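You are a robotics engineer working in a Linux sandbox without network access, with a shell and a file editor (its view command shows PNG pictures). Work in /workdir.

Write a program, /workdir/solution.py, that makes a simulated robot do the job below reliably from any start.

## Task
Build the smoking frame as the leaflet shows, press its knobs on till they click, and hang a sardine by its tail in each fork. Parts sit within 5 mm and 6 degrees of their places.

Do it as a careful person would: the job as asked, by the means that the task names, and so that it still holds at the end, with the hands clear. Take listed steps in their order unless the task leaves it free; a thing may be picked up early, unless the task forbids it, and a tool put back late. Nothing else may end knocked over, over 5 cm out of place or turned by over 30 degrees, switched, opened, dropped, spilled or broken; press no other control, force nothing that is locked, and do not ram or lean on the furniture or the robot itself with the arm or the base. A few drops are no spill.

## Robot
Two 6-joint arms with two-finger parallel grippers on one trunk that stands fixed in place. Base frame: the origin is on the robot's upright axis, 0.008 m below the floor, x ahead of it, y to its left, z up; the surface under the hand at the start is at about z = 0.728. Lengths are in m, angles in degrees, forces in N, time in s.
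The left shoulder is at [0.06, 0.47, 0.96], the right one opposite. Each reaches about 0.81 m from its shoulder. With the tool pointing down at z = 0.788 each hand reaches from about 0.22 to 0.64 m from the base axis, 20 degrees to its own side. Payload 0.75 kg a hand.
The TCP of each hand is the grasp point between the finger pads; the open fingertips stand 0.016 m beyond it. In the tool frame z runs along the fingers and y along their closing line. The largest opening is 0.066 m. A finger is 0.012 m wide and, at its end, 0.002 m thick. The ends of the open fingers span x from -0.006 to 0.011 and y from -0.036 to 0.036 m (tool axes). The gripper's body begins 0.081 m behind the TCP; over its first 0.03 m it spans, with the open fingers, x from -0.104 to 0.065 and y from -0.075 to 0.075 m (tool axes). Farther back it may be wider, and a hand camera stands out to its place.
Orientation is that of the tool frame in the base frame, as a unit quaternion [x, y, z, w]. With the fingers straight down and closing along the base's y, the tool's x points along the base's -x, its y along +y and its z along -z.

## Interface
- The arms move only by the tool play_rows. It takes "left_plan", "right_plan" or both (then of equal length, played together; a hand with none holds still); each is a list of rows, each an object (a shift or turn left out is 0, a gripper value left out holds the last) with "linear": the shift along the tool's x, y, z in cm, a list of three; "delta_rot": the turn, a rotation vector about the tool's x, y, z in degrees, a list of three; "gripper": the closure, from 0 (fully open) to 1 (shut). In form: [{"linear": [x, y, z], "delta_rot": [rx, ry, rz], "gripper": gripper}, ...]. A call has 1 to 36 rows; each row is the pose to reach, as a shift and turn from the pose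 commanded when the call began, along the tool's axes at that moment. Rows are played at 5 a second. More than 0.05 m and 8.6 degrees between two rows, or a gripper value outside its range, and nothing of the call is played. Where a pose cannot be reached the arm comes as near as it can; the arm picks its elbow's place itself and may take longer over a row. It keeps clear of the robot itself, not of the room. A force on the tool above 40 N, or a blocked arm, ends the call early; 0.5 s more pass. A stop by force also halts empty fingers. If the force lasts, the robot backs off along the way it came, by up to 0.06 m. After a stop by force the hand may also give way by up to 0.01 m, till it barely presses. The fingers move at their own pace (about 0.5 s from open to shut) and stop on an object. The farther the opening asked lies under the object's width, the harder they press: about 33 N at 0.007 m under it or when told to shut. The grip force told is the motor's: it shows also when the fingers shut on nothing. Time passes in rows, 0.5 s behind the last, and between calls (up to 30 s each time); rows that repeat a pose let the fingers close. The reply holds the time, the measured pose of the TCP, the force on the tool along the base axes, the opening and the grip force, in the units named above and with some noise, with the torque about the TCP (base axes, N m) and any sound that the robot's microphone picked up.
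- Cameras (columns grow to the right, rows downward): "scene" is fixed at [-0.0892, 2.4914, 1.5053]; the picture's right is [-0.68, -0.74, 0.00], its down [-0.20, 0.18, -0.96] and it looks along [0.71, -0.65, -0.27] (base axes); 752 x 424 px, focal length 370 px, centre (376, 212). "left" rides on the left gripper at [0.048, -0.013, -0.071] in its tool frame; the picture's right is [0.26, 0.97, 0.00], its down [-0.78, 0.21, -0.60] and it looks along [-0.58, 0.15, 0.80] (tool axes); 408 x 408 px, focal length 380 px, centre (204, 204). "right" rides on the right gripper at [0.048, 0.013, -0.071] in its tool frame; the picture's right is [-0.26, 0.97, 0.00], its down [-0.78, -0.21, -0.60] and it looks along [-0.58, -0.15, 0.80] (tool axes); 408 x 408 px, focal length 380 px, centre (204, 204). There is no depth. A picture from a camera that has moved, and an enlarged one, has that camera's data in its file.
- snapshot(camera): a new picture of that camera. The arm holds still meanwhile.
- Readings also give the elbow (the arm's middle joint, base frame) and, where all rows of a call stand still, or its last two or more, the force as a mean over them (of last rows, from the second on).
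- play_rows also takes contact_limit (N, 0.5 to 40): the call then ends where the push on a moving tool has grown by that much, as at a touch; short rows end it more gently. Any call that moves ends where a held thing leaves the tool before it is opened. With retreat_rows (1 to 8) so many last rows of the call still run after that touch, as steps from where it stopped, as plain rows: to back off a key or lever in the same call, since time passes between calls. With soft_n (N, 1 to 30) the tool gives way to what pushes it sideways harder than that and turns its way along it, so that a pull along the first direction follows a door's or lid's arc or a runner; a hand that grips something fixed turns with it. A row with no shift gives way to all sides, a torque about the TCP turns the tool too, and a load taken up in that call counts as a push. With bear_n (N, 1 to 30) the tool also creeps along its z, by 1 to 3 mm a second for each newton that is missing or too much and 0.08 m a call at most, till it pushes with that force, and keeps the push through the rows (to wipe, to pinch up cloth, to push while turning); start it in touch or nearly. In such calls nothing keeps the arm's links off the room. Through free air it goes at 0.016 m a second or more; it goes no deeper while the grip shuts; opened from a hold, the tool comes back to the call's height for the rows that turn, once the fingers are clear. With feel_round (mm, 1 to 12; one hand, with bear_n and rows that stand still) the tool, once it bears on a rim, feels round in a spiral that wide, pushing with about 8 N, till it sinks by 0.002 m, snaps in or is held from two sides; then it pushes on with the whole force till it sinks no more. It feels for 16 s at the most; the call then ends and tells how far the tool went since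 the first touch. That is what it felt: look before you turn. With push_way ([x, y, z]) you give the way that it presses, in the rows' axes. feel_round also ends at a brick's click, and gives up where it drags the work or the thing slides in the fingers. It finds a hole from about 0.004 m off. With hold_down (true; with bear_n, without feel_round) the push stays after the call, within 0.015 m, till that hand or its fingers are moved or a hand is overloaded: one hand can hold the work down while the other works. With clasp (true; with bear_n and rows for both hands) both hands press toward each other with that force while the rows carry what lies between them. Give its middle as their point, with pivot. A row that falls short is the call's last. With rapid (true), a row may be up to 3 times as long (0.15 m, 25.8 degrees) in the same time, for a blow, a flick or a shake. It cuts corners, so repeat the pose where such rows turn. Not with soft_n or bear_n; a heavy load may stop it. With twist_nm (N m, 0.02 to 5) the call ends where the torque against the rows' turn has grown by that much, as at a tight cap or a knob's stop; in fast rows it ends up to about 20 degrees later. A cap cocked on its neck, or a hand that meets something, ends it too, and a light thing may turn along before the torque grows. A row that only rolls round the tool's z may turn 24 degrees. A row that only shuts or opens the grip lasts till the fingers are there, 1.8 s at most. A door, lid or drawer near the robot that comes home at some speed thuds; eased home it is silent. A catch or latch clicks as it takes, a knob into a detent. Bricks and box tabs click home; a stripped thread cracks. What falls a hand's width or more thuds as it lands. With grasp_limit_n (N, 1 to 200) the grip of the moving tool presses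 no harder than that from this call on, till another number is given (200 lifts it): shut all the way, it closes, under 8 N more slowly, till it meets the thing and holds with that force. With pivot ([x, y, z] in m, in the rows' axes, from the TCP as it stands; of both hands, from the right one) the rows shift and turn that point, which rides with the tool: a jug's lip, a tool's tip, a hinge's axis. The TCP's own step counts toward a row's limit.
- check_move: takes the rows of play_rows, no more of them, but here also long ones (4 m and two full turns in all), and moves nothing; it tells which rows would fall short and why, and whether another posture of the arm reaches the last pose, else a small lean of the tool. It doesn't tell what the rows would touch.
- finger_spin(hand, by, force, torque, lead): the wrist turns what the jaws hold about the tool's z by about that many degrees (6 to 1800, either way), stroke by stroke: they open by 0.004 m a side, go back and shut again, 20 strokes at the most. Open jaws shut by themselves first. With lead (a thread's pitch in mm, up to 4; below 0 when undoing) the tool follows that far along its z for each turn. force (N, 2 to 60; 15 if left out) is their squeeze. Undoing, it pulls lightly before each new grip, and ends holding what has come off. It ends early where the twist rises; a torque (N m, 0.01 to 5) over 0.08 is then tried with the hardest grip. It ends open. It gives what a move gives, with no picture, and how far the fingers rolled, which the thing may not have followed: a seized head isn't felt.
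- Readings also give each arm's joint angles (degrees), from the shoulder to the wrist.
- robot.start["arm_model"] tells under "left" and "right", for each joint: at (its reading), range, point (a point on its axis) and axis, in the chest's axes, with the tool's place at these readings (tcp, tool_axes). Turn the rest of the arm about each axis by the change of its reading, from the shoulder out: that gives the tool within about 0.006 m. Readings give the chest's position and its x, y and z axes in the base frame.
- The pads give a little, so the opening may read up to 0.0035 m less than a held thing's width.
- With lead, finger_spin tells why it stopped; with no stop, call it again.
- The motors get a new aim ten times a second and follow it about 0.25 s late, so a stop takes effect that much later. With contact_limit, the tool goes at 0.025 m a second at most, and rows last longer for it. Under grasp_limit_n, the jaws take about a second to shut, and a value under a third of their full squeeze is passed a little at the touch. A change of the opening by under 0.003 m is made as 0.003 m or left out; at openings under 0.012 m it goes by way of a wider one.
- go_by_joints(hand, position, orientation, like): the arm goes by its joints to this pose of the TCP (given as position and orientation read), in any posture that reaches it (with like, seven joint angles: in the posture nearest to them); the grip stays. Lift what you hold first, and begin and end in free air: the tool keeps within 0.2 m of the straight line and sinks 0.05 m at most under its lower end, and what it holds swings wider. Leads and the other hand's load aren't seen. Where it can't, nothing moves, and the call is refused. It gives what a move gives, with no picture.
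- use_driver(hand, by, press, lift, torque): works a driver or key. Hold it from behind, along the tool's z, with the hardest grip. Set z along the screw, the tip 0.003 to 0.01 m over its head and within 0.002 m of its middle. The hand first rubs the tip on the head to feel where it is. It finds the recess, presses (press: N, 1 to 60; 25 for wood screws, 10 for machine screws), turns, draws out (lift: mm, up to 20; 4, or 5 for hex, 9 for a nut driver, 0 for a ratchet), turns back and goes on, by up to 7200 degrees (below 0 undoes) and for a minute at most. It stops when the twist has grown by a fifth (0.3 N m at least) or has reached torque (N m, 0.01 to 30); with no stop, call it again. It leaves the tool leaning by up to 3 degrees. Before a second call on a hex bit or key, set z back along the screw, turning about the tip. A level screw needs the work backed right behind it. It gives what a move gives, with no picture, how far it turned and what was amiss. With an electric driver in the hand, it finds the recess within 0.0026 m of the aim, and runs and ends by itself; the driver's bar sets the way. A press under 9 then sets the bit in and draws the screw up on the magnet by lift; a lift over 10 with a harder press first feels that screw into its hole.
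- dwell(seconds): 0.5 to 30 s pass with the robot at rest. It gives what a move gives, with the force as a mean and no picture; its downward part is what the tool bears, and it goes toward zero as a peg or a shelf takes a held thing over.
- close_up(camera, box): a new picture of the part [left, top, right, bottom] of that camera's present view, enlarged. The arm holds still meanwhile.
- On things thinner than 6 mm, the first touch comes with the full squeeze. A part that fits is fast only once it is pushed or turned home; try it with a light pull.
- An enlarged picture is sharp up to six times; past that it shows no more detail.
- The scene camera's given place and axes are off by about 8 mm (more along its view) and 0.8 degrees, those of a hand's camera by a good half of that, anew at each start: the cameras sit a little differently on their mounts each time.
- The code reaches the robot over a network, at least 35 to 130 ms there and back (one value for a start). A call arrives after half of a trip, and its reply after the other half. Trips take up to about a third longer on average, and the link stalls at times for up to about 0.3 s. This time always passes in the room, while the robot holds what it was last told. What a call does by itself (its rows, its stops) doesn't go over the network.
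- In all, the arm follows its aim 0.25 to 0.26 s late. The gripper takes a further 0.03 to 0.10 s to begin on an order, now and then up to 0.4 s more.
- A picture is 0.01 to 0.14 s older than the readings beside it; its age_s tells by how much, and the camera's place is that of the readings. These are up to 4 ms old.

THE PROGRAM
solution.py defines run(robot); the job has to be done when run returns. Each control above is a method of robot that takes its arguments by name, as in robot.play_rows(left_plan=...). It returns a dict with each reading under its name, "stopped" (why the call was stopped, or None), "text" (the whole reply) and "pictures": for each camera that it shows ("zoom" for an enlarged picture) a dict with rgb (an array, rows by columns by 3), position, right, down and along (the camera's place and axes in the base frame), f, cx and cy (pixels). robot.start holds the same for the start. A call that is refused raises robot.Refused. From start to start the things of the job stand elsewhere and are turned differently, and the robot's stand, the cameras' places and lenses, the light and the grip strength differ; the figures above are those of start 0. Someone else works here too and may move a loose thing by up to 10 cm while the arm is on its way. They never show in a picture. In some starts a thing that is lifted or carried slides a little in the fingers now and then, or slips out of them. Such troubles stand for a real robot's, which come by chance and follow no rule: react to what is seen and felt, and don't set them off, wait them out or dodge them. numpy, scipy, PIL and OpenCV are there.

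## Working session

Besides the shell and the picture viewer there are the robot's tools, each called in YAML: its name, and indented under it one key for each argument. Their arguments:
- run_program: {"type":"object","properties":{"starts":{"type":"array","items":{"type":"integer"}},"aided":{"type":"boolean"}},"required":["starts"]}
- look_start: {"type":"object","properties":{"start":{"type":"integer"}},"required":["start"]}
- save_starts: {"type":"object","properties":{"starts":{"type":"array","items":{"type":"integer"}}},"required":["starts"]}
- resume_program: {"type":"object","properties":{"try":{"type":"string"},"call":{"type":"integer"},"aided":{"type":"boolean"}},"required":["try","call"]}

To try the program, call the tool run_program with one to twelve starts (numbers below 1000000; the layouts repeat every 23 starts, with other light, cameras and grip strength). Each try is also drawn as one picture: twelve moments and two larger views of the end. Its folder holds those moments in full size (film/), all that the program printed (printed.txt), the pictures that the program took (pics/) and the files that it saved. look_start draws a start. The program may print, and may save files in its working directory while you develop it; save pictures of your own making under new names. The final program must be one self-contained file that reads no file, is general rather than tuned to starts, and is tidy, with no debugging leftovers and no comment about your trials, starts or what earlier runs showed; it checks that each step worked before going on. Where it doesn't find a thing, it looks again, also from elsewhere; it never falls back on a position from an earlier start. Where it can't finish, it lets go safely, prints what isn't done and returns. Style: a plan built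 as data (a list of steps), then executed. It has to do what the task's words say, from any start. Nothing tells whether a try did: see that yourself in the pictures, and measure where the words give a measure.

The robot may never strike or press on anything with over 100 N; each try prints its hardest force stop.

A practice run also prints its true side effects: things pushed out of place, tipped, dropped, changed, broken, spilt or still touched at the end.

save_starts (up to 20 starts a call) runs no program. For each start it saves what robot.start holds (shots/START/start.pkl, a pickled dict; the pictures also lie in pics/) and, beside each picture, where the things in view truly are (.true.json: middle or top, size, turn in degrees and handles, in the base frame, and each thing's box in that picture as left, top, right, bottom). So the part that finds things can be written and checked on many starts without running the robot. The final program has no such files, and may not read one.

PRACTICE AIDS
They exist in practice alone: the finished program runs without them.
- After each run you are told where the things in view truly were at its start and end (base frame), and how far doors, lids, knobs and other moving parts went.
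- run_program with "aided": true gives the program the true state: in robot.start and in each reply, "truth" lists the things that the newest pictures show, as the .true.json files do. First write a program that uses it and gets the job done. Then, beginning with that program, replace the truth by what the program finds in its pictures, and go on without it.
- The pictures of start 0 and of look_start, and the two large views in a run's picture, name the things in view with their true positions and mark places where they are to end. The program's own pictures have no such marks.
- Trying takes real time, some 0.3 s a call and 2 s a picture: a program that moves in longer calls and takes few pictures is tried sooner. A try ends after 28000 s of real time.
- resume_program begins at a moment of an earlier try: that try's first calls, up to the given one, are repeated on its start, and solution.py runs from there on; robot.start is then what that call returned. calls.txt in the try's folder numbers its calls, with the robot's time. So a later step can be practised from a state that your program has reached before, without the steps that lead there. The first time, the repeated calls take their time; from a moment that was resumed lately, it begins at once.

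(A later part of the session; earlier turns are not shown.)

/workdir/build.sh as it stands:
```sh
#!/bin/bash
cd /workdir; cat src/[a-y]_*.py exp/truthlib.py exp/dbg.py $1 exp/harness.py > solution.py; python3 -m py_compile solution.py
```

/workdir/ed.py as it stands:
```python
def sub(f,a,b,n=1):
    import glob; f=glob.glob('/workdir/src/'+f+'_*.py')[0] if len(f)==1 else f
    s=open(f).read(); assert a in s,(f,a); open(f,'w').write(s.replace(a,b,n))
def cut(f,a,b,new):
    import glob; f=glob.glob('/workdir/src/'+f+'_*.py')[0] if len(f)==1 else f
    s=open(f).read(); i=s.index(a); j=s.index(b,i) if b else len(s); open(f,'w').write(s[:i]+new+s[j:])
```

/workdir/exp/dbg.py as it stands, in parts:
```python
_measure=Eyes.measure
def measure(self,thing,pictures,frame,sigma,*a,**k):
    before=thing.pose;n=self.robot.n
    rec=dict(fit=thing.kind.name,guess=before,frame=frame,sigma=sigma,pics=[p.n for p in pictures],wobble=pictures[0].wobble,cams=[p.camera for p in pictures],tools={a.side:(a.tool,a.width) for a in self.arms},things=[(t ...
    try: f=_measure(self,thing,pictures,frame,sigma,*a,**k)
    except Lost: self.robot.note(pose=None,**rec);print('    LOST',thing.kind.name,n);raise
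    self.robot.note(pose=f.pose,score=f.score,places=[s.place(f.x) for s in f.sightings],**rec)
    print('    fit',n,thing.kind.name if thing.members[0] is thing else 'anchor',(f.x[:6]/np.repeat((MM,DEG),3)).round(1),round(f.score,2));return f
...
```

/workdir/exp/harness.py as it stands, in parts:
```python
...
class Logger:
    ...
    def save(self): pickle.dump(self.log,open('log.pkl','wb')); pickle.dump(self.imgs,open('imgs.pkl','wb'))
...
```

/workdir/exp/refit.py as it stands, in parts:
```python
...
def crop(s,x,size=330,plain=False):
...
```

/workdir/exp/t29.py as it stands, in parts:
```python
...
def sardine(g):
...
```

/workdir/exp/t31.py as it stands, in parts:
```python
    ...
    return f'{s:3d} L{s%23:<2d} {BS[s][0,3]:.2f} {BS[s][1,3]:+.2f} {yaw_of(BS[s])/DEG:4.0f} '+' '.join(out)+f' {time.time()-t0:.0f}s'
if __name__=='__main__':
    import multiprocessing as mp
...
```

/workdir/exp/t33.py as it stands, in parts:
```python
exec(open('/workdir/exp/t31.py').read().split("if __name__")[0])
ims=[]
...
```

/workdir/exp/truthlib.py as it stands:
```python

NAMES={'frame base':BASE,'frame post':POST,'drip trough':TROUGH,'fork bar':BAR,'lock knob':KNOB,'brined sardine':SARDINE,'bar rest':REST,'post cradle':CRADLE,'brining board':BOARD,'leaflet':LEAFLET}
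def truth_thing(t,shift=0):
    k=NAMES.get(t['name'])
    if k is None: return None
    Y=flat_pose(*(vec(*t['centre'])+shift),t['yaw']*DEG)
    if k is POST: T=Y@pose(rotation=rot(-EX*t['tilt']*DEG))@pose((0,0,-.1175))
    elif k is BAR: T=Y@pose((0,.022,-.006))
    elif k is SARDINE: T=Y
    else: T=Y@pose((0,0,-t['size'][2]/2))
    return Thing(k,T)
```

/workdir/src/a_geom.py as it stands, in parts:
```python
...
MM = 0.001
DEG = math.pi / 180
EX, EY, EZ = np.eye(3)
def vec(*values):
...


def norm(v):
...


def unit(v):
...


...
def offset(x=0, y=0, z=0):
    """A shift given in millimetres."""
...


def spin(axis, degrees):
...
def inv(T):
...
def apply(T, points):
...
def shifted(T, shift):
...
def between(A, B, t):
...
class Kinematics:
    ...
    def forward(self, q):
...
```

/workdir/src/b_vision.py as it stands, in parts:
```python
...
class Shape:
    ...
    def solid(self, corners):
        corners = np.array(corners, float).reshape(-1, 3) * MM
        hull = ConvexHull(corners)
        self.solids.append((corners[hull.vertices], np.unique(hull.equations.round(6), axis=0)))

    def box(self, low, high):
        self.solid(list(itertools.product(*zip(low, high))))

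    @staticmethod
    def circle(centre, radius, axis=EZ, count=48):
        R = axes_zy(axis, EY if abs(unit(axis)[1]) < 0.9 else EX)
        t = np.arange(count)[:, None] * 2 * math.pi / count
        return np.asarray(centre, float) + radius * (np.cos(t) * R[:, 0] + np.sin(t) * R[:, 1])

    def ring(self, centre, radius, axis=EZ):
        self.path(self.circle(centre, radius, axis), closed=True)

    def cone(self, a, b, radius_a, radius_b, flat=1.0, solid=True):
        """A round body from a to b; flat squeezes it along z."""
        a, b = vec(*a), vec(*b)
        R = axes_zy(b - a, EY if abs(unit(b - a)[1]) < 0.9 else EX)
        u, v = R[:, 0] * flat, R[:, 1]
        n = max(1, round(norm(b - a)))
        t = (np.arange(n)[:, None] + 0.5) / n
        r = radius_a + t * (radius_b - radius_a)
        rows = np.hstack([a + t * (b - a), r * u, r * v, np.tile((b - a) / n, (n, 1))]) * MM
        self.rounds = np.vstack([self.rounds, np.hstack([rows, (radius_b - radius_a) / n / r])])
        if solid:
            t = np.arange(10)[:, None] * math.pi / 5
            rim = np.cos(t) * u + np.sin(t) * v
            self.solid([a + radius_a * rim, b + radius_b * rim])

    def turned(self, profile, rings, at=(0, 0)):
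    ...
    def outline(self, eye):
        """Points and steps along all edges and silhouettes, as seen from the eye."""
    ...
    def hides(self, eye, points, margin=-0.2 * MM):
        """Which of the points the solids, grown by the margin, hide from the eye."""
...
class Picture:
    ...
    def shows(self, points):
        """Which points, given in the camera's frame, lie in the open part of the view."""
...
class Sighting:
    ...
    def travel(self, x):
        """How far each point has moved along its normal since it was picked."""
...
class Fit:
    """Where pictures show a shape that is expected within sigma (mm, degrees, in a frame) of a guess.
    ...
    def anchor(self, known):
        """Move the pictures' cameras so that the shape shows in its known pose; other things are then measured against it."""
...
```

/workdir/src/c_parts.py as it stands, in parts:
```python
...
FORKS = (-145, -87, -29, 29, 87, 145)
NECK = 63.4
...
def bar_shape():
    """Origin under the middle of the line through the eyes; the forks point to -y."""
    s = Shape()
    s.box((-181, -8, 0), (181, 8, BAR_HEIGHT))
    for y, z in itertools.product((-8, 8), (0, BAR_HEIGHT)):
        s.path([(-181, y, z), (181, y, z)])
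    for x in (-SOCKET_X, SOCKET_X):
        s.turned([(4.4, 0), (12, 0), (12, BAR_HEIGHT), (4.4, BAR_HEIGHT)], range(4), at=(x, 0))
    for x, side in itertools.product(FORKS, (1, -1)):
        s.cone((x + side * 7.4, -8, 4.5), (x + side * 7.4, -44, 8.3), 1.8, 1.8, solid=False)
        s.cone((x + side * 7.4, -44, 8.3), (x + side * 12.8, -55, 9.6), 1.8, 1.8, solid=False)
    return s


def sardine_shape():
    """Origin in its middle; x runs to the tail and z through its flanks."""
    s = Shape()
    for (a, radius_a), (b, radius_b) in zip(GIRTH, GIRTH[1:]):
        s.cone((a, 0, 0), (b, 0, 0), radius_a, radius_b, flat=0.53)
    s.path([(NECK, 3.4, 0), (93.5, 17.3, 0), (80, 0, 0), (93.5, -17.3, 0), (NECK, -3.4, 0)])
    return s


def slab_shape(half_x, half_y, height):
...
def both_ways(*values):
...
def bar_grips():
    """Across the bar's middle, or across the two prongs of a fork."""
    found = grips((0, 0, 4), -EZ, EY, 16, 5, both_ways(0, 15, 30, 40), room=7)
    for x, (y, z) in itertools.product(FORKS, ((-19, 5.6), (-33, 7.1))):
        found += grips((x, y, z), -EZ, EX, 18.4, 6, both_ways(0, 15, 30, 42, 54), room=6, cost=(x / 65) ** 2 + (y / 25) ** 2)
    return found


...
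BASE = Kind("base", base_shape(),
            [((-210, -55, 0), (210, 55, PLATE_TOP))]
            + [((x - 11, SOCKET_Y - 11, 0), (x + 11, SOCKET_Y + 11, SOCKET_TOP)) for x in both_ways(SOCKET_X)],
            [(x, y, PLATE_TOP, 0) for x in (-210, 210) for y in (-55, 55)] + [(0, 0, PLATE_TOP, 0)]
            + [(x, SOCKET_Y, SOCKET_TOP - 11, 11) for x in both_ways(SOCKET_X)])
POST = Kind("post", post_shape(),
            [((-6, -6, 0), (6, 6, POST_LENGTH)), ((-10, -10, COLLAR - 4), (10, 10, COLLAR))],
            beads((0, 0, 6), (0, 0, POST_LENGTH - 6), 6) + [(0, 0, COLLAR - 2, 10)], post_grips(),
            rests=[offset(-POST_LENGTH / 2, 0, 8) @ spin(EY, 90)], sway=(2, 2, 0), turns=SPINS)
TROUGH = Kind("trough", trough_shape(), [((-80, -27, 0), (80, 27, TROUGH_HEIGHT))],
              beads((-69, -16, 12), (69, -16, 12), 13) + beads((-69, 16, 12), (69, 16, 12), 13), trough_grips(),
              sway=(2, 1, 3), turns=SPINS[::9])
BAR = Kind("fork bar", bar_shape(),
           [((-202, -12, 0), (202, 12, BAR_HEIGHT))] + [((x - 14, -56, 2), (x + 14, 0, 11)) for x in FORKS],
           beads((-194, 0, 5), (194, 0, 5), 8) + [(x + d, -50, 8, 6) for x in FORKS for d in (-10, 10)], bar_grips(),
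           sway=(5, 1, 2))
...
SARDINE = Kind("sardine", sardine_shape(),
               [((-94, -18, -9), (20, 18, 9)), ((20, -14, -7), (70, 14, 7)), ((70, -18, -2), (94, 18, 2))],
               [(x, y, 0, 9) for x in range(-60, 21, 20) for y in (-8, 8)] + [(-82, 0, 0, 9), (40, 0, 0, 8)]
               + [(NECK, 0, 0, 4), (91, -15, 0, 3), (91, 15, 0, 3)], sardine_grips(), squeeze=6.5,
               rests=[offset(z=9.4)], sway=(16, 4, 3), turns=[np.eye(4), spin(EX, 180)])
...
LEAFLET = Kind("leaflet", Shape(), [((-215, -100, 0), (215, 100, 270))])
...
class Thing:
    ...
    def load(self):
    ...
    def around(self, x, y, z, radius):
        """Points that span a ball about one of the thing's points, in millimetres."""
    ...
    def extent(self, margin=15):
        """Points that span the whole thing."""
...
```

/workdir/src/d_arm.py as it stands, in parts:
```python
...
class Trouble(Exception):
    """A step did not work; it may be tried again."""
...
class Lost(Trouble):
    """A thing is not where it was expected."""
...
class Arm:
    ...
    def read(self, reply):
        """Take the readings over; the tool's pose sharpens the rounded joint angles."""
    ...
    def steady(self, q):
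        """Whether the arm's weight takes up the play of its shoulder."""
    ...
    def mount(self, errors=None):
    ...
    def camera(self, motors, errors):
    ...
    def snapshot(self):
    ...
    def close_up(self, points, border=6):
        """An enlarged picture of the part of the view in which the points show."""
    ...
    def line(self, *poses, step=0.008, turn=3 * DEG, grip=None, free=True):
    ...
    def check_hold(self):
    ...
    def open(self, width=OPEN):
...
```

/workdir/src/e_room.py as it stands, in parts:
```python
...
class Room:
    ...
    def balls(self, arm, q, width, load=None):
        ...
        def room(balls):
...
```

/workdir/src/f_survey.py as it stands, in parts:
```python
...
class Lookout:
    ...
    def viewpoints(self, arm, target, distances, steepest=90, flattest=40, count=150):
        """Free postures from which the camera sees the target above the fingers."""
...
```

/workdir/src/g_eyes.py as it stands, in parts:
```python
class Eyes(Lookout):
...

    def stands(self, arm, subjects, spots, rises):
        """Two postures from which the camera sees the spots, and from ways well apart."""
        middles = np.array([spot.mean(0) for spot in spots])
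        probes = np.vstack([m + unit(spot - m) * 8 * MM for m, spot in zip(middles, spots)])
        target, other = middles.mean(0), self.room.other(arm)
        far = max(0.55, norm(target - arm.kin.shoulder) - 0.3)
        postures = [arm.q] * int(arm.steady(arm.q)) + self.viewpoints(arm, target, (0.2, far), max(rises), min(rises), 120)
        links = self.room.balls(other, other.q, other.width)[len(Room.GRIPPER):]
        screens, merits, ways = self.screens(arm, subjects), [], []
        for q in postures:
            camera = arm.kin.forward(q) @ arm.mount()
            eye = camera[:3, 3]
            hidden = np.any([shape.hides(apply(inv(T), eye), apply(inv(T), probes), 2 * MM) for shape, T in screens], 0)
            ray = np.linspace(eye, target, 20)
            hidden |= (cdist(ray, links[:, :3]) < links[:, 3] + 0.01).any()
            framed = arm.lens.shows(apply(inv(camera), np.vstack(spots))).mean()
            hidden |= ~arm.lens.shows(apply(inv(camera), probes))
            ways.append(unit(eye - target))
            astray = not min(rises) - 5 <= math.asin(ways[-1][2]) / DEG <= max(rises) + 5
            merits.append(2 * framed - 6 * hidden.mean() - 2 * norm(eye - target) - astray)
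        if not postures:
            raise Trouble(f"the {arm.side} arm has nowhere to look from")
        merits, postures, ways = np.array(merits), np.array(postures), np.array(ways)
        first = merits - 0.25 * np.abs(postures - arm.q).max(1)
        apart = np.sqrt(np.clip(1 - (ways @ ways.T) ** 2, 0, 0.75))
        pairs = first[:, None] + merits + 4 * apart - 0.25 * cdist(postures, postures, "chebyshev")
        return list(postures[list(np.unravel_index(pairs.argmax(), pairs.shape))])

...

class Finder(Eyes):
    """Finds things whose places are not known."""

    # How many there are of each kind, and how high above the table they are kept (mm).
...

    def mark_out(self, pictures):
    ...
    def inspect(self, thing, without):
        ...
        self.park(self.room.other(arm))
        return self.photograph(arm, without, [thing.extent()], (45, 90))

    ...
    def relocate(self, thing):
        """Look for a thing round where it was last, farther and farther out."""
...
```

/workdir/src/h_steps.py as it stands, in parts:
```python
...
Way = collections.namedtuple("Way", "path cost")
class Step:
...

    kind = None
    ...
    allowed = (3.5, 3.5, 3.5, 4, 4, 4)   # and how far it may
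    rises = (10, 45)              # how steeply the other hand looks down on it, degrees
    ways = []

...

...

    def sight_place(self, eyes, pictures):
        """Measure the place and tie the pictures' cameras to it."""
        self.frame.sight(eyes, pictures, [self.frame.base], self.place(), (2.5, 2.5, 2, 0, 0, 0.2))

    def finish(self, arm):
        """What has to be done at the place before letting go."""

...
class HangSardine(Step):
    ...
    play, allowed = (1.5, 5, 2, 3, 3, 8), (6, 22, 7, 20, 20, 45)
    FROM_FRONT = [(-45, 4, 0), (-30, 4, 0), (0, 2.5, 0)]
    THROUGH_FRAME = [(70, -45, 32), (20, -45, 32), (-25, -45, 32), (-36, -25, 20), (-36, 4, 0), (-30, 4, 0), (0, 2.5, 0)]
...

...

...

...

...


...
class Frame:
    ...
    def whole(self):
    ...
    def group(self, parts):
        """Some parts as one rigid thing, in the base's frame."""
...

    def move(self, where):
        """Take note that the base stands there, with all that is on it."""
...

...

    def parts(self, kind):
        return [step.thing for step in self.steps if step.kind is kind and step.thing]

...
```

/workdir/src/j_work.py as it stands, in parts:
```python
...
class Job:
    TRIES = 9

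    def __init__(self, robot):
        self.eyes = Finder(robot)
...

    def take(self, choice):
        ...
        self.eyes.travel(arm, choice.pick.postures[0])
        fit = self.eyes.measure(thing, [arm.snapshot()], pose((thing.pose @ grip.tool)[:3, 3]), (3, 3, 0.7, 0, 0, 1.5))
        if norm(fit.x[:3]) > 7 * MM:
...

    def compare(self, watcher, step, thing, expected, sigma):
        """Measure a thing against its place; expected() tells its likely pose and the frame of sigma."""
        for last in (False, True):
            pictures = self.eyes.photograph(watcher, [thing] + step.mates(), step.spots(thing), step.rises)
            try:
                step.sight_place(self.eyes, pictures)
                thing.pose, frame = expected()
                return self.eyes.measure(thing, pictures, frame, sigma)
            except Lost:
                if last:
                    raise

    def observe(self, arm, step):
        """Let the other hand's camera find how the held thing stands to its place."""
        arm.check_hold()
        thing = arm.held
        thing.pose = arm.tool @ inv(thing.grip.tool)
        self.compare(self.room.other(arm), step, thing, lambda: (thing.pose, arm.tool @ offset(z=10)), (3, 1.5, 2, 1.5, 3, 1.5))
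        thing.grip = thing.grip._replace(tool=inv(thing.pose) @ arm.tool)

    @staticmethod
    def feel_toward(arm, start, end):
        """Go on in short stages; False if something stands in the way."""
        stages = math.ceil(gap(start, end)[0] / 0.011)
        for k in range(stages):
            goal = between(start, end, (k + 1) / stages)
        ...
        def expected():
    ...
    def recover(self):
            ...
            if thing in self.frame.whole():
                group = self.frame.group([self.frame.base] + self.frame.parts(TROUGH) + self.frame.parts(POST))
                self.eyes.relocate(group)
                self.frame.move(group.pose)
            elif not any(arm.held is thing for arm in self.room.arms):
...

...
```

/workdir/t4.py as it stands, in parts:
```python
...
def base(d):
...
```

```bash
cd /workdir && cat src/a_geom.py; sed -n '1,/^class Lookout/p' src/f_survey.py
```

```text
import collections
import contextlib
import copy
import functools
import itertools
import math
import re

import cv2
import numpy as np
from scipy import linalg, ndimage, optimize
from scipy.spatial import ConvexHull
from scipy.spatial.distance import cdist
from scipy.spatial.transform import Rotation

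# ---------------------------------------------------------------------------
# Geometry: poses are 4 x 4 matrices, lengths are metres, angles are radians
# ---------------------------------------------------------------------------

MM = 0.001
DEG = math.pi / 180
EX, EY, EZ = np.eye(3)


def vec(*values):
    return np.array(values, float)


def norm(v):
    return np.linalg.norm(v, axis=-1)


def unit(v):
    v = np.asarray(v, float)
    return v / np.maximum(np.linalg.norm(v, axis=-1, keepdims=True), 1e-12)


def wrap(angle, period=2 * math.pi):
    return (angle + period / 2) % period - period / 2


def rot(vector):
    return cv2.Rodrigues(np.asarray(vector, float))[0]


def rotvec(matrix):
    return Rotation.from_matrix(matrix[:3, :3]).as_rotvec()


def pose(position=(0, 0, 0), rotation=None):
    T = np.eye(4)
    T[:3, 3] = position
    if rotation is not None:
        T[:3, :3] = rotation
    return T


def flat_pose(x, y, z, yaw):
    return pose((x, y, z), rot(EZ * yaw))


def offset(x=0, y=0, z=0):
    """A shift given in millimetres."""
    return pose(vec(x, y, z) * MM)


def spin(axis, degrees):
    return pose(rotation=rot(axis * degrees * DEG))


def yaw_of(T):
    return math.atan2(T[1, 0], T[0, 0])


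def inv(T):
    return pose(-T[:3, :3].T @ T[:3, 3], T[:3, :3].T)


def apply(T, points):
    return np.asarray(points, float) @ T[:3, :3].T + T[:3, 3]


def shifted(T, shift):
    return pose(T[:3, 3] + shift, T[:3, :3])


def turned(T, turn, about):
    R = rot(turn)
    return pose(about + R @ (T[:3, 3] - about), R @ T[:3, :3])


def axes_zy(z, y):
    """The rotation with this z axis whose y axis is nearest to the given one."""
    z = unit(z)
    x = unit(np.cross(y, z))
    return np.column_stack([x, np.cross(z, x), z])


def gap(A, B):
    """Distance and angle between two poses."""
    return norm(A[:3, 3] - B[:3, 3]), norm(rotvec(A[:3, :3].T @ B[:3, :3]))


def between(A, B, t):
    turn = rotvec(A[:3, :3].T @ B[:3, :3])
    return pose(A[:3, 3] + t * (B[:3, 3] - A[:3, 3]), A[:3, :3] @ rot(t * turn))


def twist(x):
    return pose(x[:3], rot(x[3:6]))


def slopes(function, x, sigma):
    """The change of a function for one sigma of each unknown."""
    base = function(x)
    return np.column_stack([(function(x + d) - base) / 1e-3 for d in np.diag(sigma) * 1e-3])


def filled(postures):
    """The postures with more between them, a degree apart at most."""
    return np.array(postures[:1] + [q for a, b in zip(postures, postures[1:])
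                                    for q in np.linspace(a, b, 2 + int(np.abs(b - a).max() / DEG))[1:]])


class Kinematics:
    """A six-joint arm with a spherical wrist, measured from the robot's arm model."""

    JOINTS = [0, 1, 3, 4, 5, 6]

    def __init__(self, model, chest):
        points = np.array(model["point"]) + chest
        self.shoulder, self.stand = points[1], np.eye(3)
        self.sign = math.copysign(1, model["axis"][0][2])
        self.limits = np.array(model["range"])[self.JOINTS] * DEG
        at = np.array(model["at"])[self.JOINTS] * DEG
        upper = rot(-EZ * self.sign * at[0]) @ (points[3] - points[1])
        self.crank = math.atan2(upper[0], upper[2]) - at[1]
        self.upper, self.fore, self.aside = norm(upper), norm(points[5] - points[3]), 0.0
        self.hand = norm(np.array(model["tcp"]) + chest - points[5])

    def altered(self, shift, lean, links):
        """This arm with its shoulder shifted and leant, and its links changed."""
        arm = copy.copy(self)
        arm.shoulder, arm.stand = self.shoulder + shift, rot((*lean, 0))
        arm.upper, arm.fore, arm.aside = links + (self.upper, self.fore, self.aside)
        return arm

    def chain(self, q):
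        """The tool's pose, and a point on and the direction of each joint's axis."""
        s = self.sign
        waist = self.stand @ rot(EZ * s * q[0])
        lean = q[1] + self.crank
        elbow = self.shoulder + waist @ (math.sin(lean) * self.upper, self.aside, math.cos(lean) * self.upper)
        fore = waist @ rot(EY * (q[1] + q[2])) @ rot(EZ * s * q[3])
        wrist = elbow + fore[:, 2] * self.fore
        tool = fore @ rot(EY * q[4]) @ rot(EZ * s * q[5])
        points = np.array([self.shoulder, self.shoulder, elbow, wrist, wrist, wrist])
        axes = np.array([s * waist[:, 2], waist[:, 1], waist[:, 1], s * fore[:, 2], fore[:, 1], s * tool[:, 2]])
        return pose(wrist + tool[:, 2] * self.hand, tool), points, axes

    def forward(self, q):
        return self.chain(q)[0]

    def jacobian(self, q):
        T, points, axes = self.chain(q)
        return np.hstack([np.cross(axes, T[:3, 3] - points), axes]).T

    def solutions(self, T, margin=4 * DEG):
        """The postures that reach the pose with this margin to every joint's end."""
        w = (T[:3, 3] - T[:3, 2] * self.hand - self.shoulder) @ self.stand
        out = math.sqrt(max(w[0] ** 2 + w[1] ** 2 - self.aside ** 2, 0))
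        bend = (out ** 2 + w[2] ** 2 - self.upper ** 2 - self.fore ** 2) / (2 * self.upper * self.fore)
        if abs(bend) > math.cos(10 * DEG + 2 * margin):
            return []
        bend = math.acos(bend)
        waist = math.atan2(w[1], w[0]) - math.atan2(self.aside, out)
        lean = math.atan2(out, w[2]) - math.atan2(self.fore * math.sin(bend), self.upper + self.fore * math.cos(bend))
        R = (self.stand @ rot(EZ * waist) @ rot(EY * (lean + bend))).T @ T[:3, :3]
        found = []
        for flip in (1, -1):
            q = vec(self.sign * waist, lean - self.crank, bend + self.crank,
                    self.sign * math.atan2(flip * R[1, 2], flip * R[0, 2]),
                    flip * math.acos(min(1.0, max(-1.0, R[2, 2]))),
                    self.sign * math.atan2(flip * R[2, 1], -flip * R[2, 0]))
            if self.slack(q) >= margin:
                found.append(q)
        return found

    def nearest(self, T, like, margin=4 * DEG):
        return min(self.solutions(T, margin), key=lambda q: np.abs(q - like).sum(), default=None)

    def slack(self, q):
        return min((q - self.limits[:, 0]).min(), (self.limits[:, 1] - q).min())


# ---------------------------------------------------------------------------
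# Looking: calibration of both arms on the frame's base, and finding the things
# ---------------------------------------------------------------------------

def greenness(rgb):
    """1 on the table's green mat, 0 on grey, white and black things."""
    r, g, b = np.moveaxis(rgb, -1, 0)
    return np.clip(((2 * g - r - b) / (r + g + b + 20) - 0.08) / 0.1, 0, 1)


def sharpness(lens, camera, points):
    """How well a camera sees these points on the table, from 0 to 1."""
    rays = camera[:3, 3] - points
    over_trunk = points[..., 0] + rays[..., 0] * (Room.TRUNK_TOP - points[..., 2]) / rays[..., 2] > Room.TRUNK_FRONT
    steep_and_near = np.clip(rays[..., 2] / norm(rays), 0, 1) * np.minimum(0.42 / norm(rays), 1)
    return lens.shows(apply(inv(camera), points)) * over_trunk * steep_and_near ** 2


class Chart:
    """A grid on the table, onto which pictures are projected."""

    WAYS = np.array([(math.cos(k * math.pi / 12), math.sin(k * math.pi / 12), 0) for k in range(12)])

    def __init__(self, low, high, cell):
        self.low, self.cell = vec(*low), cell
        self.xy = np.stack(np.meshgrid(*(np.arange(a, b, cell) for a, b in zip(low, high)), indexing="ij"), -1)

    def points(self, z):
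        return np.dstack([self.xy, np.full(self.xy.shape[:2], z)])

    def distances(self, blocks, z):
        return distances(blocks, self.points(z).reshape(-1, 3)).reshape(self.xy.shape[:2])

    def plain(self, pictures, z):
        """On a plane, 1 where something covers the mat, -1 where the mat shows and 0 where unseen."""
        weights = [sharpness(p, p.camera, self.points(z)) for p in pictures]
        total = sum((1 - 2 * greenness(p.sample(p.project(self.points(z))))) * w for p, w in zip(pictures, weights))
        return (total / (sum(weights) + 1e-3)).astype(np.float32)

    def patches(self, plain, half_size, count):
        """The places and turns of the likeliest rectangles of this size that have mat round them."""
        reach = math.ceil((norm(half_size) + 0.03) / self.cell)
        grid = np.stack(np.meshgrid(*[np.arange(-reach, reach + 1) * self.cell] * 2, indexing="ij"), -1)
        yaws, scores = np.arange(0, 180, 4) * DEG, []
        for yaw in yaws:
            out = (np.abs(grid @ rot(EZ * yaw)[:2, :2]) - half_size).max(2) / MM
            inner, outer = out < -3, (out > 6) & (out < 26)
            kernel = (inner / inner.sum() - outer / outer.sum()).astype(np.float32)
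            scores.append(cv2.filter2D(plain, -1, kernel, borderType=cv2.BORDER_CONSTANT))
        return [(x, y, yaw) for _, x, y, yaw in self.peaks(np.max(scores, 0), yaws[np.argmax(scores, 0)], 0.06, count)]

    def peaks(self, scores, yaws, apart, count):
        """The highest scores, each with its place and its turn."""
        tops = np.argwhere(scores >= ndimage.maximum_filter(scores, 2 * round(apart / self.cell) + 1))
        tops = tops[np.argsort(-scores[tuple(tops.T)])[:count]]
        return [(scores[i, j], *self.xy[i, j], yaws[i, j]) for i, j in tops]

    def matches(self, pictures, kind, rest, allowed, count):
        """The likeliest poses of a thing that rests so, turned, on an allowed cell."""
        eye = apply(inv(rest), 9 * EZ)
        points, steps = kind.shape.outline(eye)
        length = norm((steps @ rest[:3, :3].T)[:, :2]) * ~kind.shape.hides(eye, points)
        heights = apply(rest, points)[:, 2]
        length *= np.abs(heights - np.median(heights[length > 0])) < 0.012
        keep = np.searchsorted(np.cumsum(length), (np.arange(90) + 0.5) / 90 * length.sum())
        points, steps = apply(rest, points[keep]), steps[keep] @ rest[:3, :3].T
        inside = np.resize(apply(rest, kind.balls[:, :3]), (25, 3))
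        z, radius = np.percentile(points[:, 2], 70), norm(points[:, :2]).max()
        edges, pad = self.edges(pictures, z), math.ceil(radius / self.cell) + 1
        layers = np.pad([*(edges - 0.6 * edges.mean(0)), 0.5 * self.plain(pictures, z)], ((0, 0), (pad, pad), (pad, pad)))
        rows, columns = self.xy.shape[:2]
        best, yaws = np.full((2, rows, columns), -1e9, np.float32)
        for yaw in np.arange(0, 2 * math.pi, 1.3 * self.cell / radius):
            ways = np.round((np.arctan2(steps[:, 1], steps[:, 0]) + yaw) * 12 / math.pi).astype(int) % 12
            cells = np.round(np.vstack([points, inside]) @ rot(-EZ * yaw) / self.cell).astype(int) + pad
            total = np.zeros_like(best)
            for (i, j, _), k in itertools.zip_longest(cells, ways, fillvalue=12):
                total += layers[k, i:i + rows, j:j + columns]
            yaws[total > best] = yaw
            best = np.maximum(best, total)
        return [flat_pose(x, y, 0, yaw) @ rest for _, x, y, yaw in self.peaks(best - 100 * ~allowed, yaws, 0.012, count)]

    def edges(self, pictures, z):
        """For twelve ways on a plane, how much the pictures agree that an edge runs that way through each cell."""
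        points = self.points(z)
        total, weights = np.zeros((12,) + points.shape[:2], np.float32), 0.15
        for p in pictures:
            weight = sharpness(p, p.camera, points)
            cells = np.nonzero(weight > 0.1)
            seen = apply(inv(p.camera), points[cells]).astype(np.float32)
            if len(seen):
                maps = p.edge_maps(max(1, round(0.7 * self.cell * p.f / np.median(seen[:, 2]))))
                u, v = (p.pixels(seen) + 0.5).astype(int).T
                for k, way in enumerate(self.WAYS @ p.camera[:3, :3]):
                    du, dv = (way[:2] - seen[:, :2] * (way[2] / seen[:, 2:])).T
                    across = np.round(np.arctan2(-du, dv) * (12 / math.pi)).astype(int) % 12
                    total[k][cells] += weight[cells] * maps[across, v, u]
                weights = weights + weight * (weight > 0.1)
        return (total / weights).astype(np.float32)


class Lookout:
```

```bash
cd /workdir && cp -r src my/src_023 && cat > /tmp/e.py <<'E'
from ed import *
sub('c','''    """Across the bar's middle, or across the two prongs of a fork."""''','''    """Across the bar's middle, or across the two prongs of a fork next to it."""''')
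sub('c','itertools.product(FORKS, ((-19, 5.6), (-33, 7.1))):','itertools.product(FORKS[2:4], ((-19, 5.6), (-33, 7.1))):')
sub('c','room=6, cost=(x / 65) ** 2 + (y / 25) ** 2)','room=6, cost=(y / 20) ** 2)')
sub('c',', 1.8, 1.8, solid=False)',', 1.8, 1.8)',2)
sub('b','flat=1.0, solid=True):','flat=1.0):')
sub('b','''        if solid:
            t = np.arange(10)[:, None] * math.pi / 5
            rim = np.cos(t) * u + np.sin(t) * v
            self.solid([a + radius_a * rim, b + radius_b * rim])
''','''        t = np.arange(10)[:, None] * math.pi / 5
        rim = np.cos(t) * u + np.sin(t) * v
        self.solid([a + radius_a * rim, b + radius_b * rim])
''')
sub('c','''(93.5, -17.3, 0), (NECK, -3.4, 0)])
''','''(93.5, -17.3, 0), (NECK, -3.4, 0)])
    for side in (1, -1):
        s.solid([(x, side * y, z) for x, y in ((NECK, -3.4), (NECK, 3.4), (93.5, 17.3), (80, 0)) for z in (-0.1, 0.1)])
''')
cut('g','    def stands(','class Finder','''    def stands(self, arm, subjects, spots, rises, used):
        """Two postures, other than the used ones, from which the camera sees the spots from ways well apart."""
        middles = np.array([spot.mean(0) for spot in spots])
        probes, owners = [], []
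        for thing, spot in itertools.product(subjects, spots):
            points = apply(thing.pose, thing.kind.shape.outline(apply(inv(thing.pose), arm.kin.shoulder))[0])
            points = points[norm(points - spot.mean(0)) < 0.6 * norm(spot - spot.mean(0)).max()]
            if len(points):
                probes.append(self.rng.choice(points, 20))
                owners += [thing] * 20
        probes, target, other = np.vstack(probes), middles.mean(0), self.room.other(arm)
        screens = [(shape, inv(T), np.array([T is not thing.pose for thing in owners])) for shape, T in self.screens(arm)]
        links = self.room.balls(other, other.q, other.width)[len(Room.GRIPPER):]

        def merit(camera):
            eye = camera[:3, 3]
            hidden = ~arm.lens.shows(apply(inv(camera), probes))
            hidden |= (cdist(np.linspace(eye, target, 20), links[:, :3]) < links[:, 3] + 0.01).any()
            for shape, T, foreign in screens:
                hidden |= shape.hides(apply(T, eye), apply(T, probes), MM) & foreign
            hidden = hidden.reshape(-1, 20).mean(1)
            framed = arm.lens.shows(apply(inv(camera), np.vstack(spots))).mean()
            rise = np.arcsin(unit(eye - middles)[:, 2]) / DEG
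            astray = np.abs(rise - np.clip(rise, *rises)).max() / 15
            return 2 * framed - 3 * (hidden.mean() + hidden.max()) - 2 * norm(eye - middles).max() - astray

        far = max(0.55, norm(target - arm.kin.shoulder) - 0.3)
        postures = [arm.q] * int(arm.steady(arm.q)) + self.viewpoints(arm, target, (0.2, far), rises[1], rises[0], 120)
        if not postures:
            raise Trouble(f"the {arm.side} arm has nowhere to look from")
        cameras, postures = np.array([arm.kin.forward(q) @ arm.mount() for q in postures]), np.array(postures)
        merits = np.array([merit(camera) for camera in cameras])
        for picture in used:
            merits -= 0.5 * np.exp(-(norm(cameras[:, :3, 3] - picture.camera[:3, 3]) / 0.08) ** 2)
        ways = unit(cameras[:, :3, 3] - middles[:, None])
        apart = np.sqrt(np.clip(1 - (ways @ ways.transpose(0, 2, 1)) ** 2, 0, 0.75)).min(0)
        first = merits - 0.25 * np.abs(postures - arm.q).max(1)
        pairs = first[:, None] + merits + 4 * apart - 0.25 * cdist(postures, postures, "chebyshev")
        return list(postures[list(np.unravel_index(pairs.argmax(), pairs.shape))])

    def photograph(self, arm, subjects, spots, rises, used=()):
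        """A close picture of each spot from each of two new stands."""
        for attempt in range(3):
            pictures = []
            try:
                for q in self.stands(arm, subjects, spots, rises, used):
                    if np.abs(q - arm.q).max() > DEG:
                        self.travel(arm, q)
                    pictures += [arm.close_up(spot) for spot in spots]
                return pictures
            except Trouble:
                if attempt == 2:
                    raise

    def measure(self, thing, pictures, frame, sigma, least=0.45):
        """Update a thing's pose from pictures, within about sigma in a frame; returns the fit."""
        screens = self.screens(pictures[0].arm, thing.members)
        fit = Fit(thing.kind.shape, pictures, thing.pose, frame, sigma, screens)
        if fit.score < 0.6:
            wide = Fit(thing.kind.shape, pictures, thing.pose, frame, np.minimum(5 * vec(*sigma), 20), screens)
            fit = wide if wide.score > max(fit.score + 0.1, 0.45) else fit
        if fit.score < least:
            raise Lost(thing)
        thing.pose = fit.pose
        return fit


''')
sub('g','return self.photograph(arm, without, [thing.extent()], (45, 90))','return self.photograph(arm, [thing], [thing.extent()], (45, 90))')
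E
python3 /tmp/e.py; sed -n '/    def search/,/    def take_stock/p' src/g_eyes.py; cat exp/harness.py exp/none.py; cat off.py
```

```text
    def search(self, kind, rests, chart, pictures, count, least, without=(), anywhere=False):
        """Up to so many things of a kind, not known yet, that rest so above the table and have the least score."""
        room = self.room
        rivals = [t for t in room.things if t not in without and (t.kind not in (BOARD, CRADLE, REST) or t.kind is kind)]
        allowed = chart.distances(room.mat, room.table) < -0.012
        if not anywhere:
            allowed &= chart.distances(bundle(b for t in rivals for b in t.blocks()), room.table + 0.007) > 0.012
        guesses = [where for rest in rests for where in chart.matches(pictures, kind, shifted(rest, room.table * EZ), allowed, count + 2)]
        if kind is POST:
            guesses += [cradle.pose @ offset(x, 0, 10) @ POST.rests[0] for cradle in room.all(CRADLE) for x in both_ways(12.5)]
        found, spare_looks = [], 2
        for score, thing in sorted((self.examine(kind, where, pictures, without) for where in guesses), key=lambda pair: -pair[0]):
            inside = np.mean(distances(bundle(b for t in rivals + found for b in t.blocks()), thing.balls()[:, :3]) < 0)
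            if score > 0.35: print('   ', kind.name, round(score, 2), round(inside, 2), thing.middle)  # DEBUG
            if score > 0.25 and inside < 0.2 and len(found) < count and spare_looks:
                if score < 0.55:
                    score, thing = self.examine(kind, thing.pose, self.inspect(thing, without), without)
                    print('     inspected', round(score, 2), thing.middle)  # DEBUG
                if score > least:
                    found.append(thing)
                else:
                    spare_looks -= 1
        return found

    def take_stock(self, chart, pictures, least):

import pickle, time, traceback
class Logger:
    def __init__(self, robot):
        self._r=robot; self.start=robot.start; self.Refused=robot.Refused; self.n=0; self.tag=None; self.imgs={}
        self.log=[dict(n=0,name='start',kw={},reply=self._strip(robot.start),tag=None)]
    def _strip(self,r):
        for c,p in r.get('pictures',{}).items(): self.imgs[(self.n,c)]=cv2.imencode('.jpg',np.ascontiguousarray(p['rgb'][...,::-1]),[cv2.IMWRITE_JPEG_QUALITY,96,cv2.IMWRITE_JPEG_SAMPLING_FACTOR,cv2.IMWRITE_JPEG_SAMPLING_FACTOR_444])[1].tobytes()
        d=dict(r); d['pictures']={c:{k:v for k,v in p.items() if k!='rgb'} for c,p in r.get('pictures',{}).items()}
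        return d
    def note(self,**kw): self.log.append(dict(n=self.n,name='note',kw=kw,reply=None,tag=None))
    def __getattr__(self,name):
        f=getattr(self._r,name)
        def g(**kw):
            self.n+=1
            try: r=f(**kw)
            except self.Refused as e:
                self.log.append(dict(n=self.n,name=name,kw=kw,reply=None,refused=str(e),tag=self.tag)); raise
            self.log.append(dict(n=self.n,name=name,kw=kw,reply=self._strip(r),tag=self.tag)); return r
        return g
    def save(self): pickle.dump(self.log,open('log.pkl','wb')); pickle.dump(self.imgs,open('imgs.pkl','wb'))
_run=run
def run(robot):
    import sys
    L=Logger(robot);out=sys.stdout;sys.stdout=open('out.txt','w',buffering=1);err=None
    np.set_printoptions(precision=4,suppress=True,linewidth=200)
    try: _run(L)
    except Exception: err=traceback.format_exc();print(err)
    finally: sys.stdout.close();sys.stdout=out;L.save()
    if err: print(err[-600:])

"""offline: loads the sources and a run"""
import glob,time
from dev import *
for f in sorted(glob.glob('/workdir/src/[a-y]_*.py')): exec(compile(open(f).read(),f,'exec'))
class Fake:
    def __init__(s,log,pics):
        s.start=dict(log[0]['reply']); s.start['pictures']={p['cam']:dict(p,rgb=rgb(p)) for p in pics if p['n']==0}
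    def note(s,**kw): pass
def notes(log,key): return [e['kw'] for e in log if e['name']=='note' and key in e['kw']]
def truths(log,upto=None):
    out=[]
    for e in log:
        if upto is not None and e['n']>upto: break
        r=e['reply']
        if r and r.get('truth'):
            t=r['truth']; t=t if isinstance(t,list) else [x for v in t.values() for x in v]
            for x in t:
                out=[o for o in out if not(o['name']==x['name'] and np.linalg.norm(np.subtract(o['centre'],x['centre']))<0.015)]+[x]
    return out
def setup(run,cls=None,cal=True):
    log,pics=load(run); L=(cls or Lookout)(Fake(log,pics))
    n=notes(log,'errors')
    if n and cal:
        for a in L.arms:
            e=n[-1]['errors'][a.side]; a.learn(e if len(e)==24 else np.r_[e[:16],e[20:]] if len(e)==28 else np.r_[e,e[14],np.zeros(8)]); a.seen_mount=a.mount()
        L.room.table=n[-1]['base'][2,3]
    out=[]
    for p in pics:
        if p['cam']=='scene': continue
        a=L.arms[p['cam']=='right']; a.read(p['read']); P=a.develop(dict(p,rgb=rgb(p))); P.n=p['n']; P.zoom=p['zoom']; P.truth=p['truth']; out.append(P)
    return L,log,out
```

```bash
cd /workdir && ls runs/023_start7/film; python3 -c "
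from PIL import Image
im=Image.open('runs/023_start7/film.png');print(im.size)
w,h=im.size
im.crop((0,int(h*0.58),w,h)).save('my/b.png')"
```

```text
00_0s.png
01_59s.png
02_141s.png
03_226s.png
04_509s.png
05_785s.png
06_1079s.png
07_1342s.png
08_1845s.png
09_2279s.png
10_2961s.png
11_3148s.png
(1280, 1000)
```

View /workdir/my/b.png

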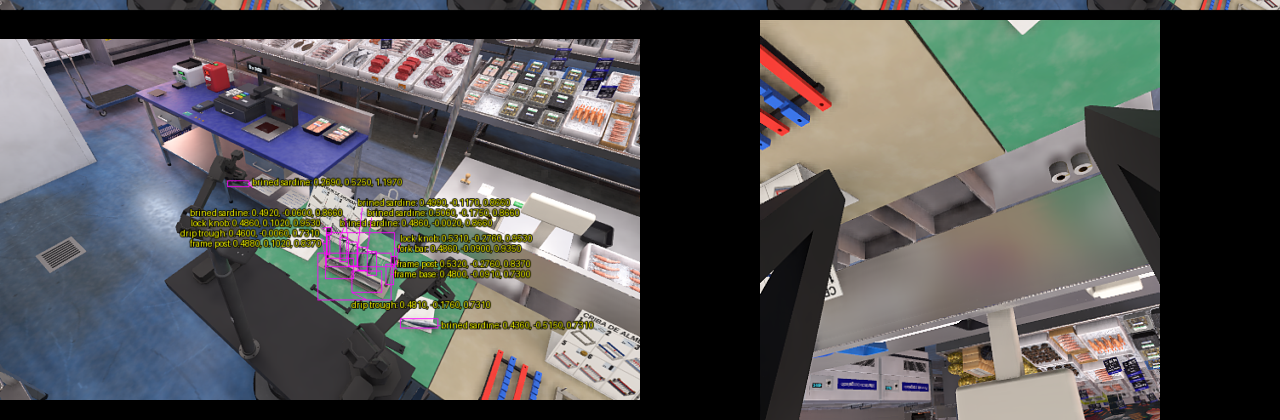

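```bash
cd /workdir && cat > /tmp/e.py <<'E'
from ed import *
sub('h','''    def sight_place(self, eyes, pictures):
        """Measure the place and tie the pictures' cameras to it."""
        self.frame.sight(eyes, pictures, [self.frame.base], self.place(), (2.5, 2.5, 2, 0, 0, 0.2))
''','''    def sight_place(self, measure):
        """Measure the place and tie the pictures' cameras to it."""
        self.frame.sight(measure, [self.frame.base], self.place(), (2.5, 2.5, 2, 0, 0, 0.2))
''')
sub('h','''    rises = (10, 45) ''','''    slip = (3, 1.5, 2, 1.5, 3, 1.5)      # how far it is likely to be off in the hand
    rises = (10, 45) ''')
sub('h','''    def sight_place(self, eyes, pictures):
        for post in self.mates():
            eyes.measure(post, pictures, post.pose, (0.7, 0.7, 1.5, 0.8, 0.8, 0)).anchor(post.pose)
''','''    def sight_place(self, measure):
        for post in self.mates():
            measure(post, post.pose, (0.7, 0.7, 1.5, 0.8, 0.8, 0)).anchor(post.pose)
''')
sub('h','''    def sight_place(self, eyes, pictures):
        post = self.frame.part(POST, self.x)
        self.frame.sight(eyes, pictures, self.mates(), self.place(), (2, 2, 1.5, 0.3, 0.3, 0.3))
        with contextlib.suppress(Lost):
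            eyes.measure(post, pictures, self.place(), (0.5, 0.5, 0.3, 0.1, 0.1, 0))
''','''    def sight_place(self, measure):
        self.frame.sight(measure, self.mates(), self.place(), (2, 2, 1.5, 0.3, 0.3, 0.3))
        with contextlib.suppress(Lost):
            measure(self.frame.part(POST, self.x), self.place(), (0.5, 0.5, 0.3, 0.1, 0.1, 0))
''')
cut('h','    FROM_FRONT =','PLAN =','''    slip = (3, 1.5, 2, 6, 4, 5)
    FROM_FRONT = [(-50, 4, 0), (-33, 4, 0), (2, 2.5, 0)]
    THROUGH_FRAME = [(130, -10, 1), (70, -45, 1), (20, -45, 1), (-27, -45, 1), (-39, -25, 0.6), (-39, 4, 0)] + FROM_FRONT[1:]
    ways = [Way([offset(y=y, z=z) @ spin(EZ, yaw) @ spin(EX, share * pitch) @ hanging for y, z, share in path], cost + (yaw / 12) ** 2)
            for hanging, yaw, (path, pitch, cost) in itertools.product(
                upright @ SARDINE.turns, both_ways(0, 12, 22), ((FROM_FRONT, 0, 0), (THROUGH_FRAME, 36, 5)))]

    def mates(self):
        return self.frame.parts(BAR)

    def place(self):
        return self.frame.part(BAR).pose @ offset(self.x, -24, 2)

    def spots(self, sardine):
        fork = self.frame.part(BAR).around(self.x, -30, 5, 60)
        return [np.vstack([sardine.around(NECK + 8, 0, 0, 60), fork]), sardine.around(-65, 0, 0, 65)]

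    def sight_place(self, measure):
        self.frame.sight(measure, self.mates(), self.place(), (2, 2.5, 1.5, 1.5, 0.3, 0.4))

    def finish(self, arm):
        arm.line(shifted(arm.tool, -3 * MM * EZ), step=0.002, free=False)


''')
sub('h','[(-50, 4, 0), (-33, 4, 0), (2, 2.5, 0)]','[(-50, 5, 0), (-33, 5, 0), (2, 3.5, 0)]')
sub('h','(-39, 4, 0)]','(-39, 5, 0)]')
cut('h','    def move(self, where):','    def parts(','''    def move(self, where, parts):
        """Take note that these parts have moved as the base would by going there."""
        change = where @ inv(self.base.pose)
        for part in parts:
            part.pose = change @ part.pose

    def sight(self, measure, parts, about, sigma):
        """Measure the frame, or its swaying top, by some parts, and tie the pictures' cameras to them."""
        try:
            fit = measure(self.group(parts), about, sigma)
        except Lost:
            raise Lost(self.base) from None
        where = between(self.base.pose, fit.pose, 0.5 if norm(fit.x[:3]) < 5 * MM else 1)
        self.move(where, [part for part in self.whole() if self.base in parts or part.kind not in (BASE, TROUGH)])
        fit.anchor(where)

''')
cut('j','    def compare(','    @staticmethod\n    def feel_toward','''    def compare(self, watcher, step, thing, expected, sigma):
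        """Measure a thing against its place; expected() tells its likely pose and the frame of sigma."""
        used = []
        for least, widening in self.LOOKS:
            spots = [spot + widening * (spot - spot.mean(0)) for spot in step.spots(thing)]
            pictures = self.eyes.photograph(watcher, [thing] + step.mates(), spots, step.rises, used)
            measure = functools.partial(self.eyes.measure, pictures, least=least)
            used += pictures
            try:
                step.sight_place(measure)
                thing.pose, frame = expected()
                return measure(thing, frame, sigma)
            except Lost as lost:
                missing = lost.thing
        raise Lost(missing)

    def observe(self, arm, step):
        """Let the other hand's camera find how the held thing stands to its place."""
        arm.check_hold()
        thing = arm.held
        thing.pose = arm.tool @ inv(thing.grip.tool)
        self.compare(self.room.other(arm), step, thing, lambda: (thing.pose, arm.tool @ offset(z=10)), step.slip)
        thing.grip = thing.grip._replace(tool=inv(thing.pose) @ arm.tool)

''')
sub('j','    TRIES = 9\n','    TRIES = 9\n    LOOKS = (0.5, 0), (0.44, 0.3), (0.36, 0.8)   # for each look, the score that counts as seen and how much wider it is\n')
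sub('j','self.eyes.measure(thing, [arm.snapshot()], ','self.eyes.measure([arm.snapshot()], thing, ')
sub('g','def measure(self, thing, pictures, frame','def measure(self, pictures, thing, frame')
sub('j','''self.frame.group([self.frame.base] + self.frame.parts(TROUGH) + self.frame.parts(POST))
                self.eyes.relocate(group)
                self.frame.move(group.pose)''','''self.frame.group([self.frame.base] + self.frame.parts(TROUGH))
                group.members = self.frame.whole()
                self.eyes.relocate(group)
                self.frame.move(group.pose, group.members)''')
sub('exp/dbg.py','def measure(self,thing,pictures,','def measure(self,pictures,thing,')
sub('exp/dbg.py','_measure(self,thing,pictures,','_measure(self,pictures,thing,')
E
python3 /tmp/e.py; time python3 exp/t31.py 2 5 21 8 18 22
```

```text
  2 L2  0.55 +0.12   97 r1  l1  l4  l2  l2  r1  l0  l3  rel r13 l9  PUT NON 65s
  5 L5  0.50 +0.02   77 r1  l1  r5  l3  l3  r0  l1  r6  l6  PUT l10 PUT PUT 103s
 21 L21 0.57 +0.03   81 r2  l1  r9  l5  REL r1  l1  r8  l7  r11 l10 PUT PUT 57s
  8 L8  0.57 -0.06  -88 l1  r1  l5  r3  r13 l1  r1  r0  rel rel rel rel PIK 36s
 18 L18 0.62 +0.29 -179 PUT l1  l2  l0  l2  PUT l0  l0  l0  PUT rel PUT PIK 38s
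 22 L22 0.68 -0.18  -19 r1  PUT r3  rel REL r1  PUT r1  PUT r3  PUT r1  PUT 31s
real	2m51.303s
user	5m14.135s
sys	0m0.275s
```

```bash
cd /workdir && cat > exp/top.py <<'E'
exec(open('/workdir/exp/t31.py').read().split("def one")[0])
def top(things,title,S=330,k=260):
    im=np.full((S-60,S+130,3),255,np.uint8);px=lambda p:(int((S+130)/2-p[1]*k),int(S-60-(p[0])*k))
    for y in(.47,-.47):
        cv2.circle(im,px((.06,y)),4,(0,0,0),-1);cv2.circle(im,px((.06,y)),int(.66*k),(200,200,200),1)
    cv2.line(im,px((.18,-1)),px((.18,1)),(0,0,0))
    for t in things:
        for lo,hi in t.kind.boxes:
            P=apply(t.pose,np.array(list(itertools.product(*zip(lo,hi))))*MM)
            c={BASE:(0,0,255),SARDINE:(255,0,0),TROUGH:(0,150,0),BAR:(200,0,200),LEAFLET:(0,180,180)}.get(t.kind,(80,80,80))
            cv2.polylines(im,[cv2.convexHull(np.array([px(p) for p in P]))],True,c,1)
    cv2.putText(im,title,(3,14),0,.5,(0,0,0),1);return im
if __name__=='__main__':
    ims=[top([Thing(KN[n],BS[s]@T) for n,T in LAY[s%23]],f'{s} L{s%23}') for s in map(int,sys.argv[1:])]
    while len(ims)%3: ims.append(ims[0]*0+255)
    cv2.imwrite('my/b.png',np.vstack([np.hstack(ims[i:i+3]) for i in range(0,len(ims),3)]))
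E
python3 exp/top.py 2 5 21 8 18 22 41 45 64 0 11 17; python3 - <<'E'
import pickle,numpy as np
LAY,BS=pickle.load(open('/workdir/my/lay.pkl','rb'))
for l in range(23):
    print(l,' | '.join(f'{s}: {BS[s][0,3]:.2f} {BS[s][1,3]:+.2f} {np.degrees(np.arctan2(BS[s][1,0],BS[s][0,0])):.0f}' for s in sorted(BS) if s%23==l and BS[s] is not None))
E
```

```text
0 0: 0.60 +0.22 -98 | 23: 0.58 -0.13 -98 | 46: 0.58 -0.13 -98 | 69: 0.58 -0.13 -98
1 1: 0.54 +0.07 -90 | 24: 0.54 +0.07 -90 | 47: 0.62 -0.24 -90 | 70: 0.54 +0.07 -90
2 2: 0.55 +0.12 97 | 25: 0.55 -0.03 97 | 48: 0.56 +0.22 97 | 71: 0.55 -0.03 97
3 3: 0.57 -0.05 -92 | 26: 0.59 +0.34 -92 | 49: 0.53 -0.00 -92 | 72: 0.53 -0.00 -92
4 4: 0.54 -0.07 -96 | 27: 0.54 -0.07 -96 | 50: 0.54 -0.07 -96 | 73: 0.58 -0.08 -96
5 5: 0.50 +0.02 77 | 28: 0.56 +0.17 77 | 51: 0.61 +0.12 77 | 74: 0.50 +0.02 77
6 6: 0.57 +0.00 -87 | 29: 0.57 +0.00 -87 | 52: 0.57 +0.00 -87 | 75: 0.58 -0.25 -87
7 7: 0.48 -0.09 -83 | 30: 0.48 -0.09 -83 | 53: 0.48 -0.09 -83 | 76: 0.48 -0.09 -83
8 8: 0.57 -0.06 -88 | 31: 0.57 -0.06 -88 | 54: 0.52 -0.01 -88 | 77: 0.52 -0.01 -88
9 9: 0.63 -0.08 -88 | 32: 0.63 -0.08 -88 | 55: 0.63 -0.08 -88 | 78: 0.63 -0.08 -88
10 10: 0.61 -0.21 -87 | 33: 0.56 -0.06 -87 | 56: 0.56 -0.06 -87 | 79: 0.56 -0.06 -87
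11 11: 0.46 +0.03 -89 | 57: 0.61 +0.03 -89 | 80: 0.55 +0.38 -89
12 12: 0.54 -0.02 -96 | 35: 0.60 +0.03 -96 | 58: 0.54 -0.02 -96
13 13: 0.51 -0.01 -97 | 36: 0.51 -0.01 -97 | 59: 0.58 -0.31 -97
14 14: 0.55 +0.09 -92 | 37: 0.50 -0.01 -92 | 60: 0.50 -0.01 -92
15 15: 0.53 -0.01 -83 | 38: 0.53 -0.01 -83 | 61: 0.53 -0.01 -83
16 16: 0.55 -0.01 -85 | 39: 0.49 +0.03 -85 | 62: 0.55 -0.01 -85
17 17: 0.56 +0.27 -79 | 40: 0.56 +0.02 -79 | 63: 0.56 +0.02 -79 | 86: 0.56 +0.02 -79
18 18: 0.62 +0.29 -179 | 41: 0.62 +0.29 -179 | 64: 0.62 +0.29 -179 | 87: 0.60 -0.06 -179
19 19: 0.48 +0.04 -91 | 42: 0.48 +0.04 -91 | 65: 0.58 -0.16 -91
20 20: 0.59 -0.02 -101 | 43: 0.59 -0.02 -101 | 66: 0.58 -0.12 -100
21 21: 0.57 +0.03 81 | 44: 0.55 +0.29 81 | 67: 0.57 +0.03 81
22 22: 0.68 -0.18 -19 | 45: 0.59 -0.52 -19 | 68: 0.63 -0.13 -19 | 91: 0.59 -0.52 -19
```

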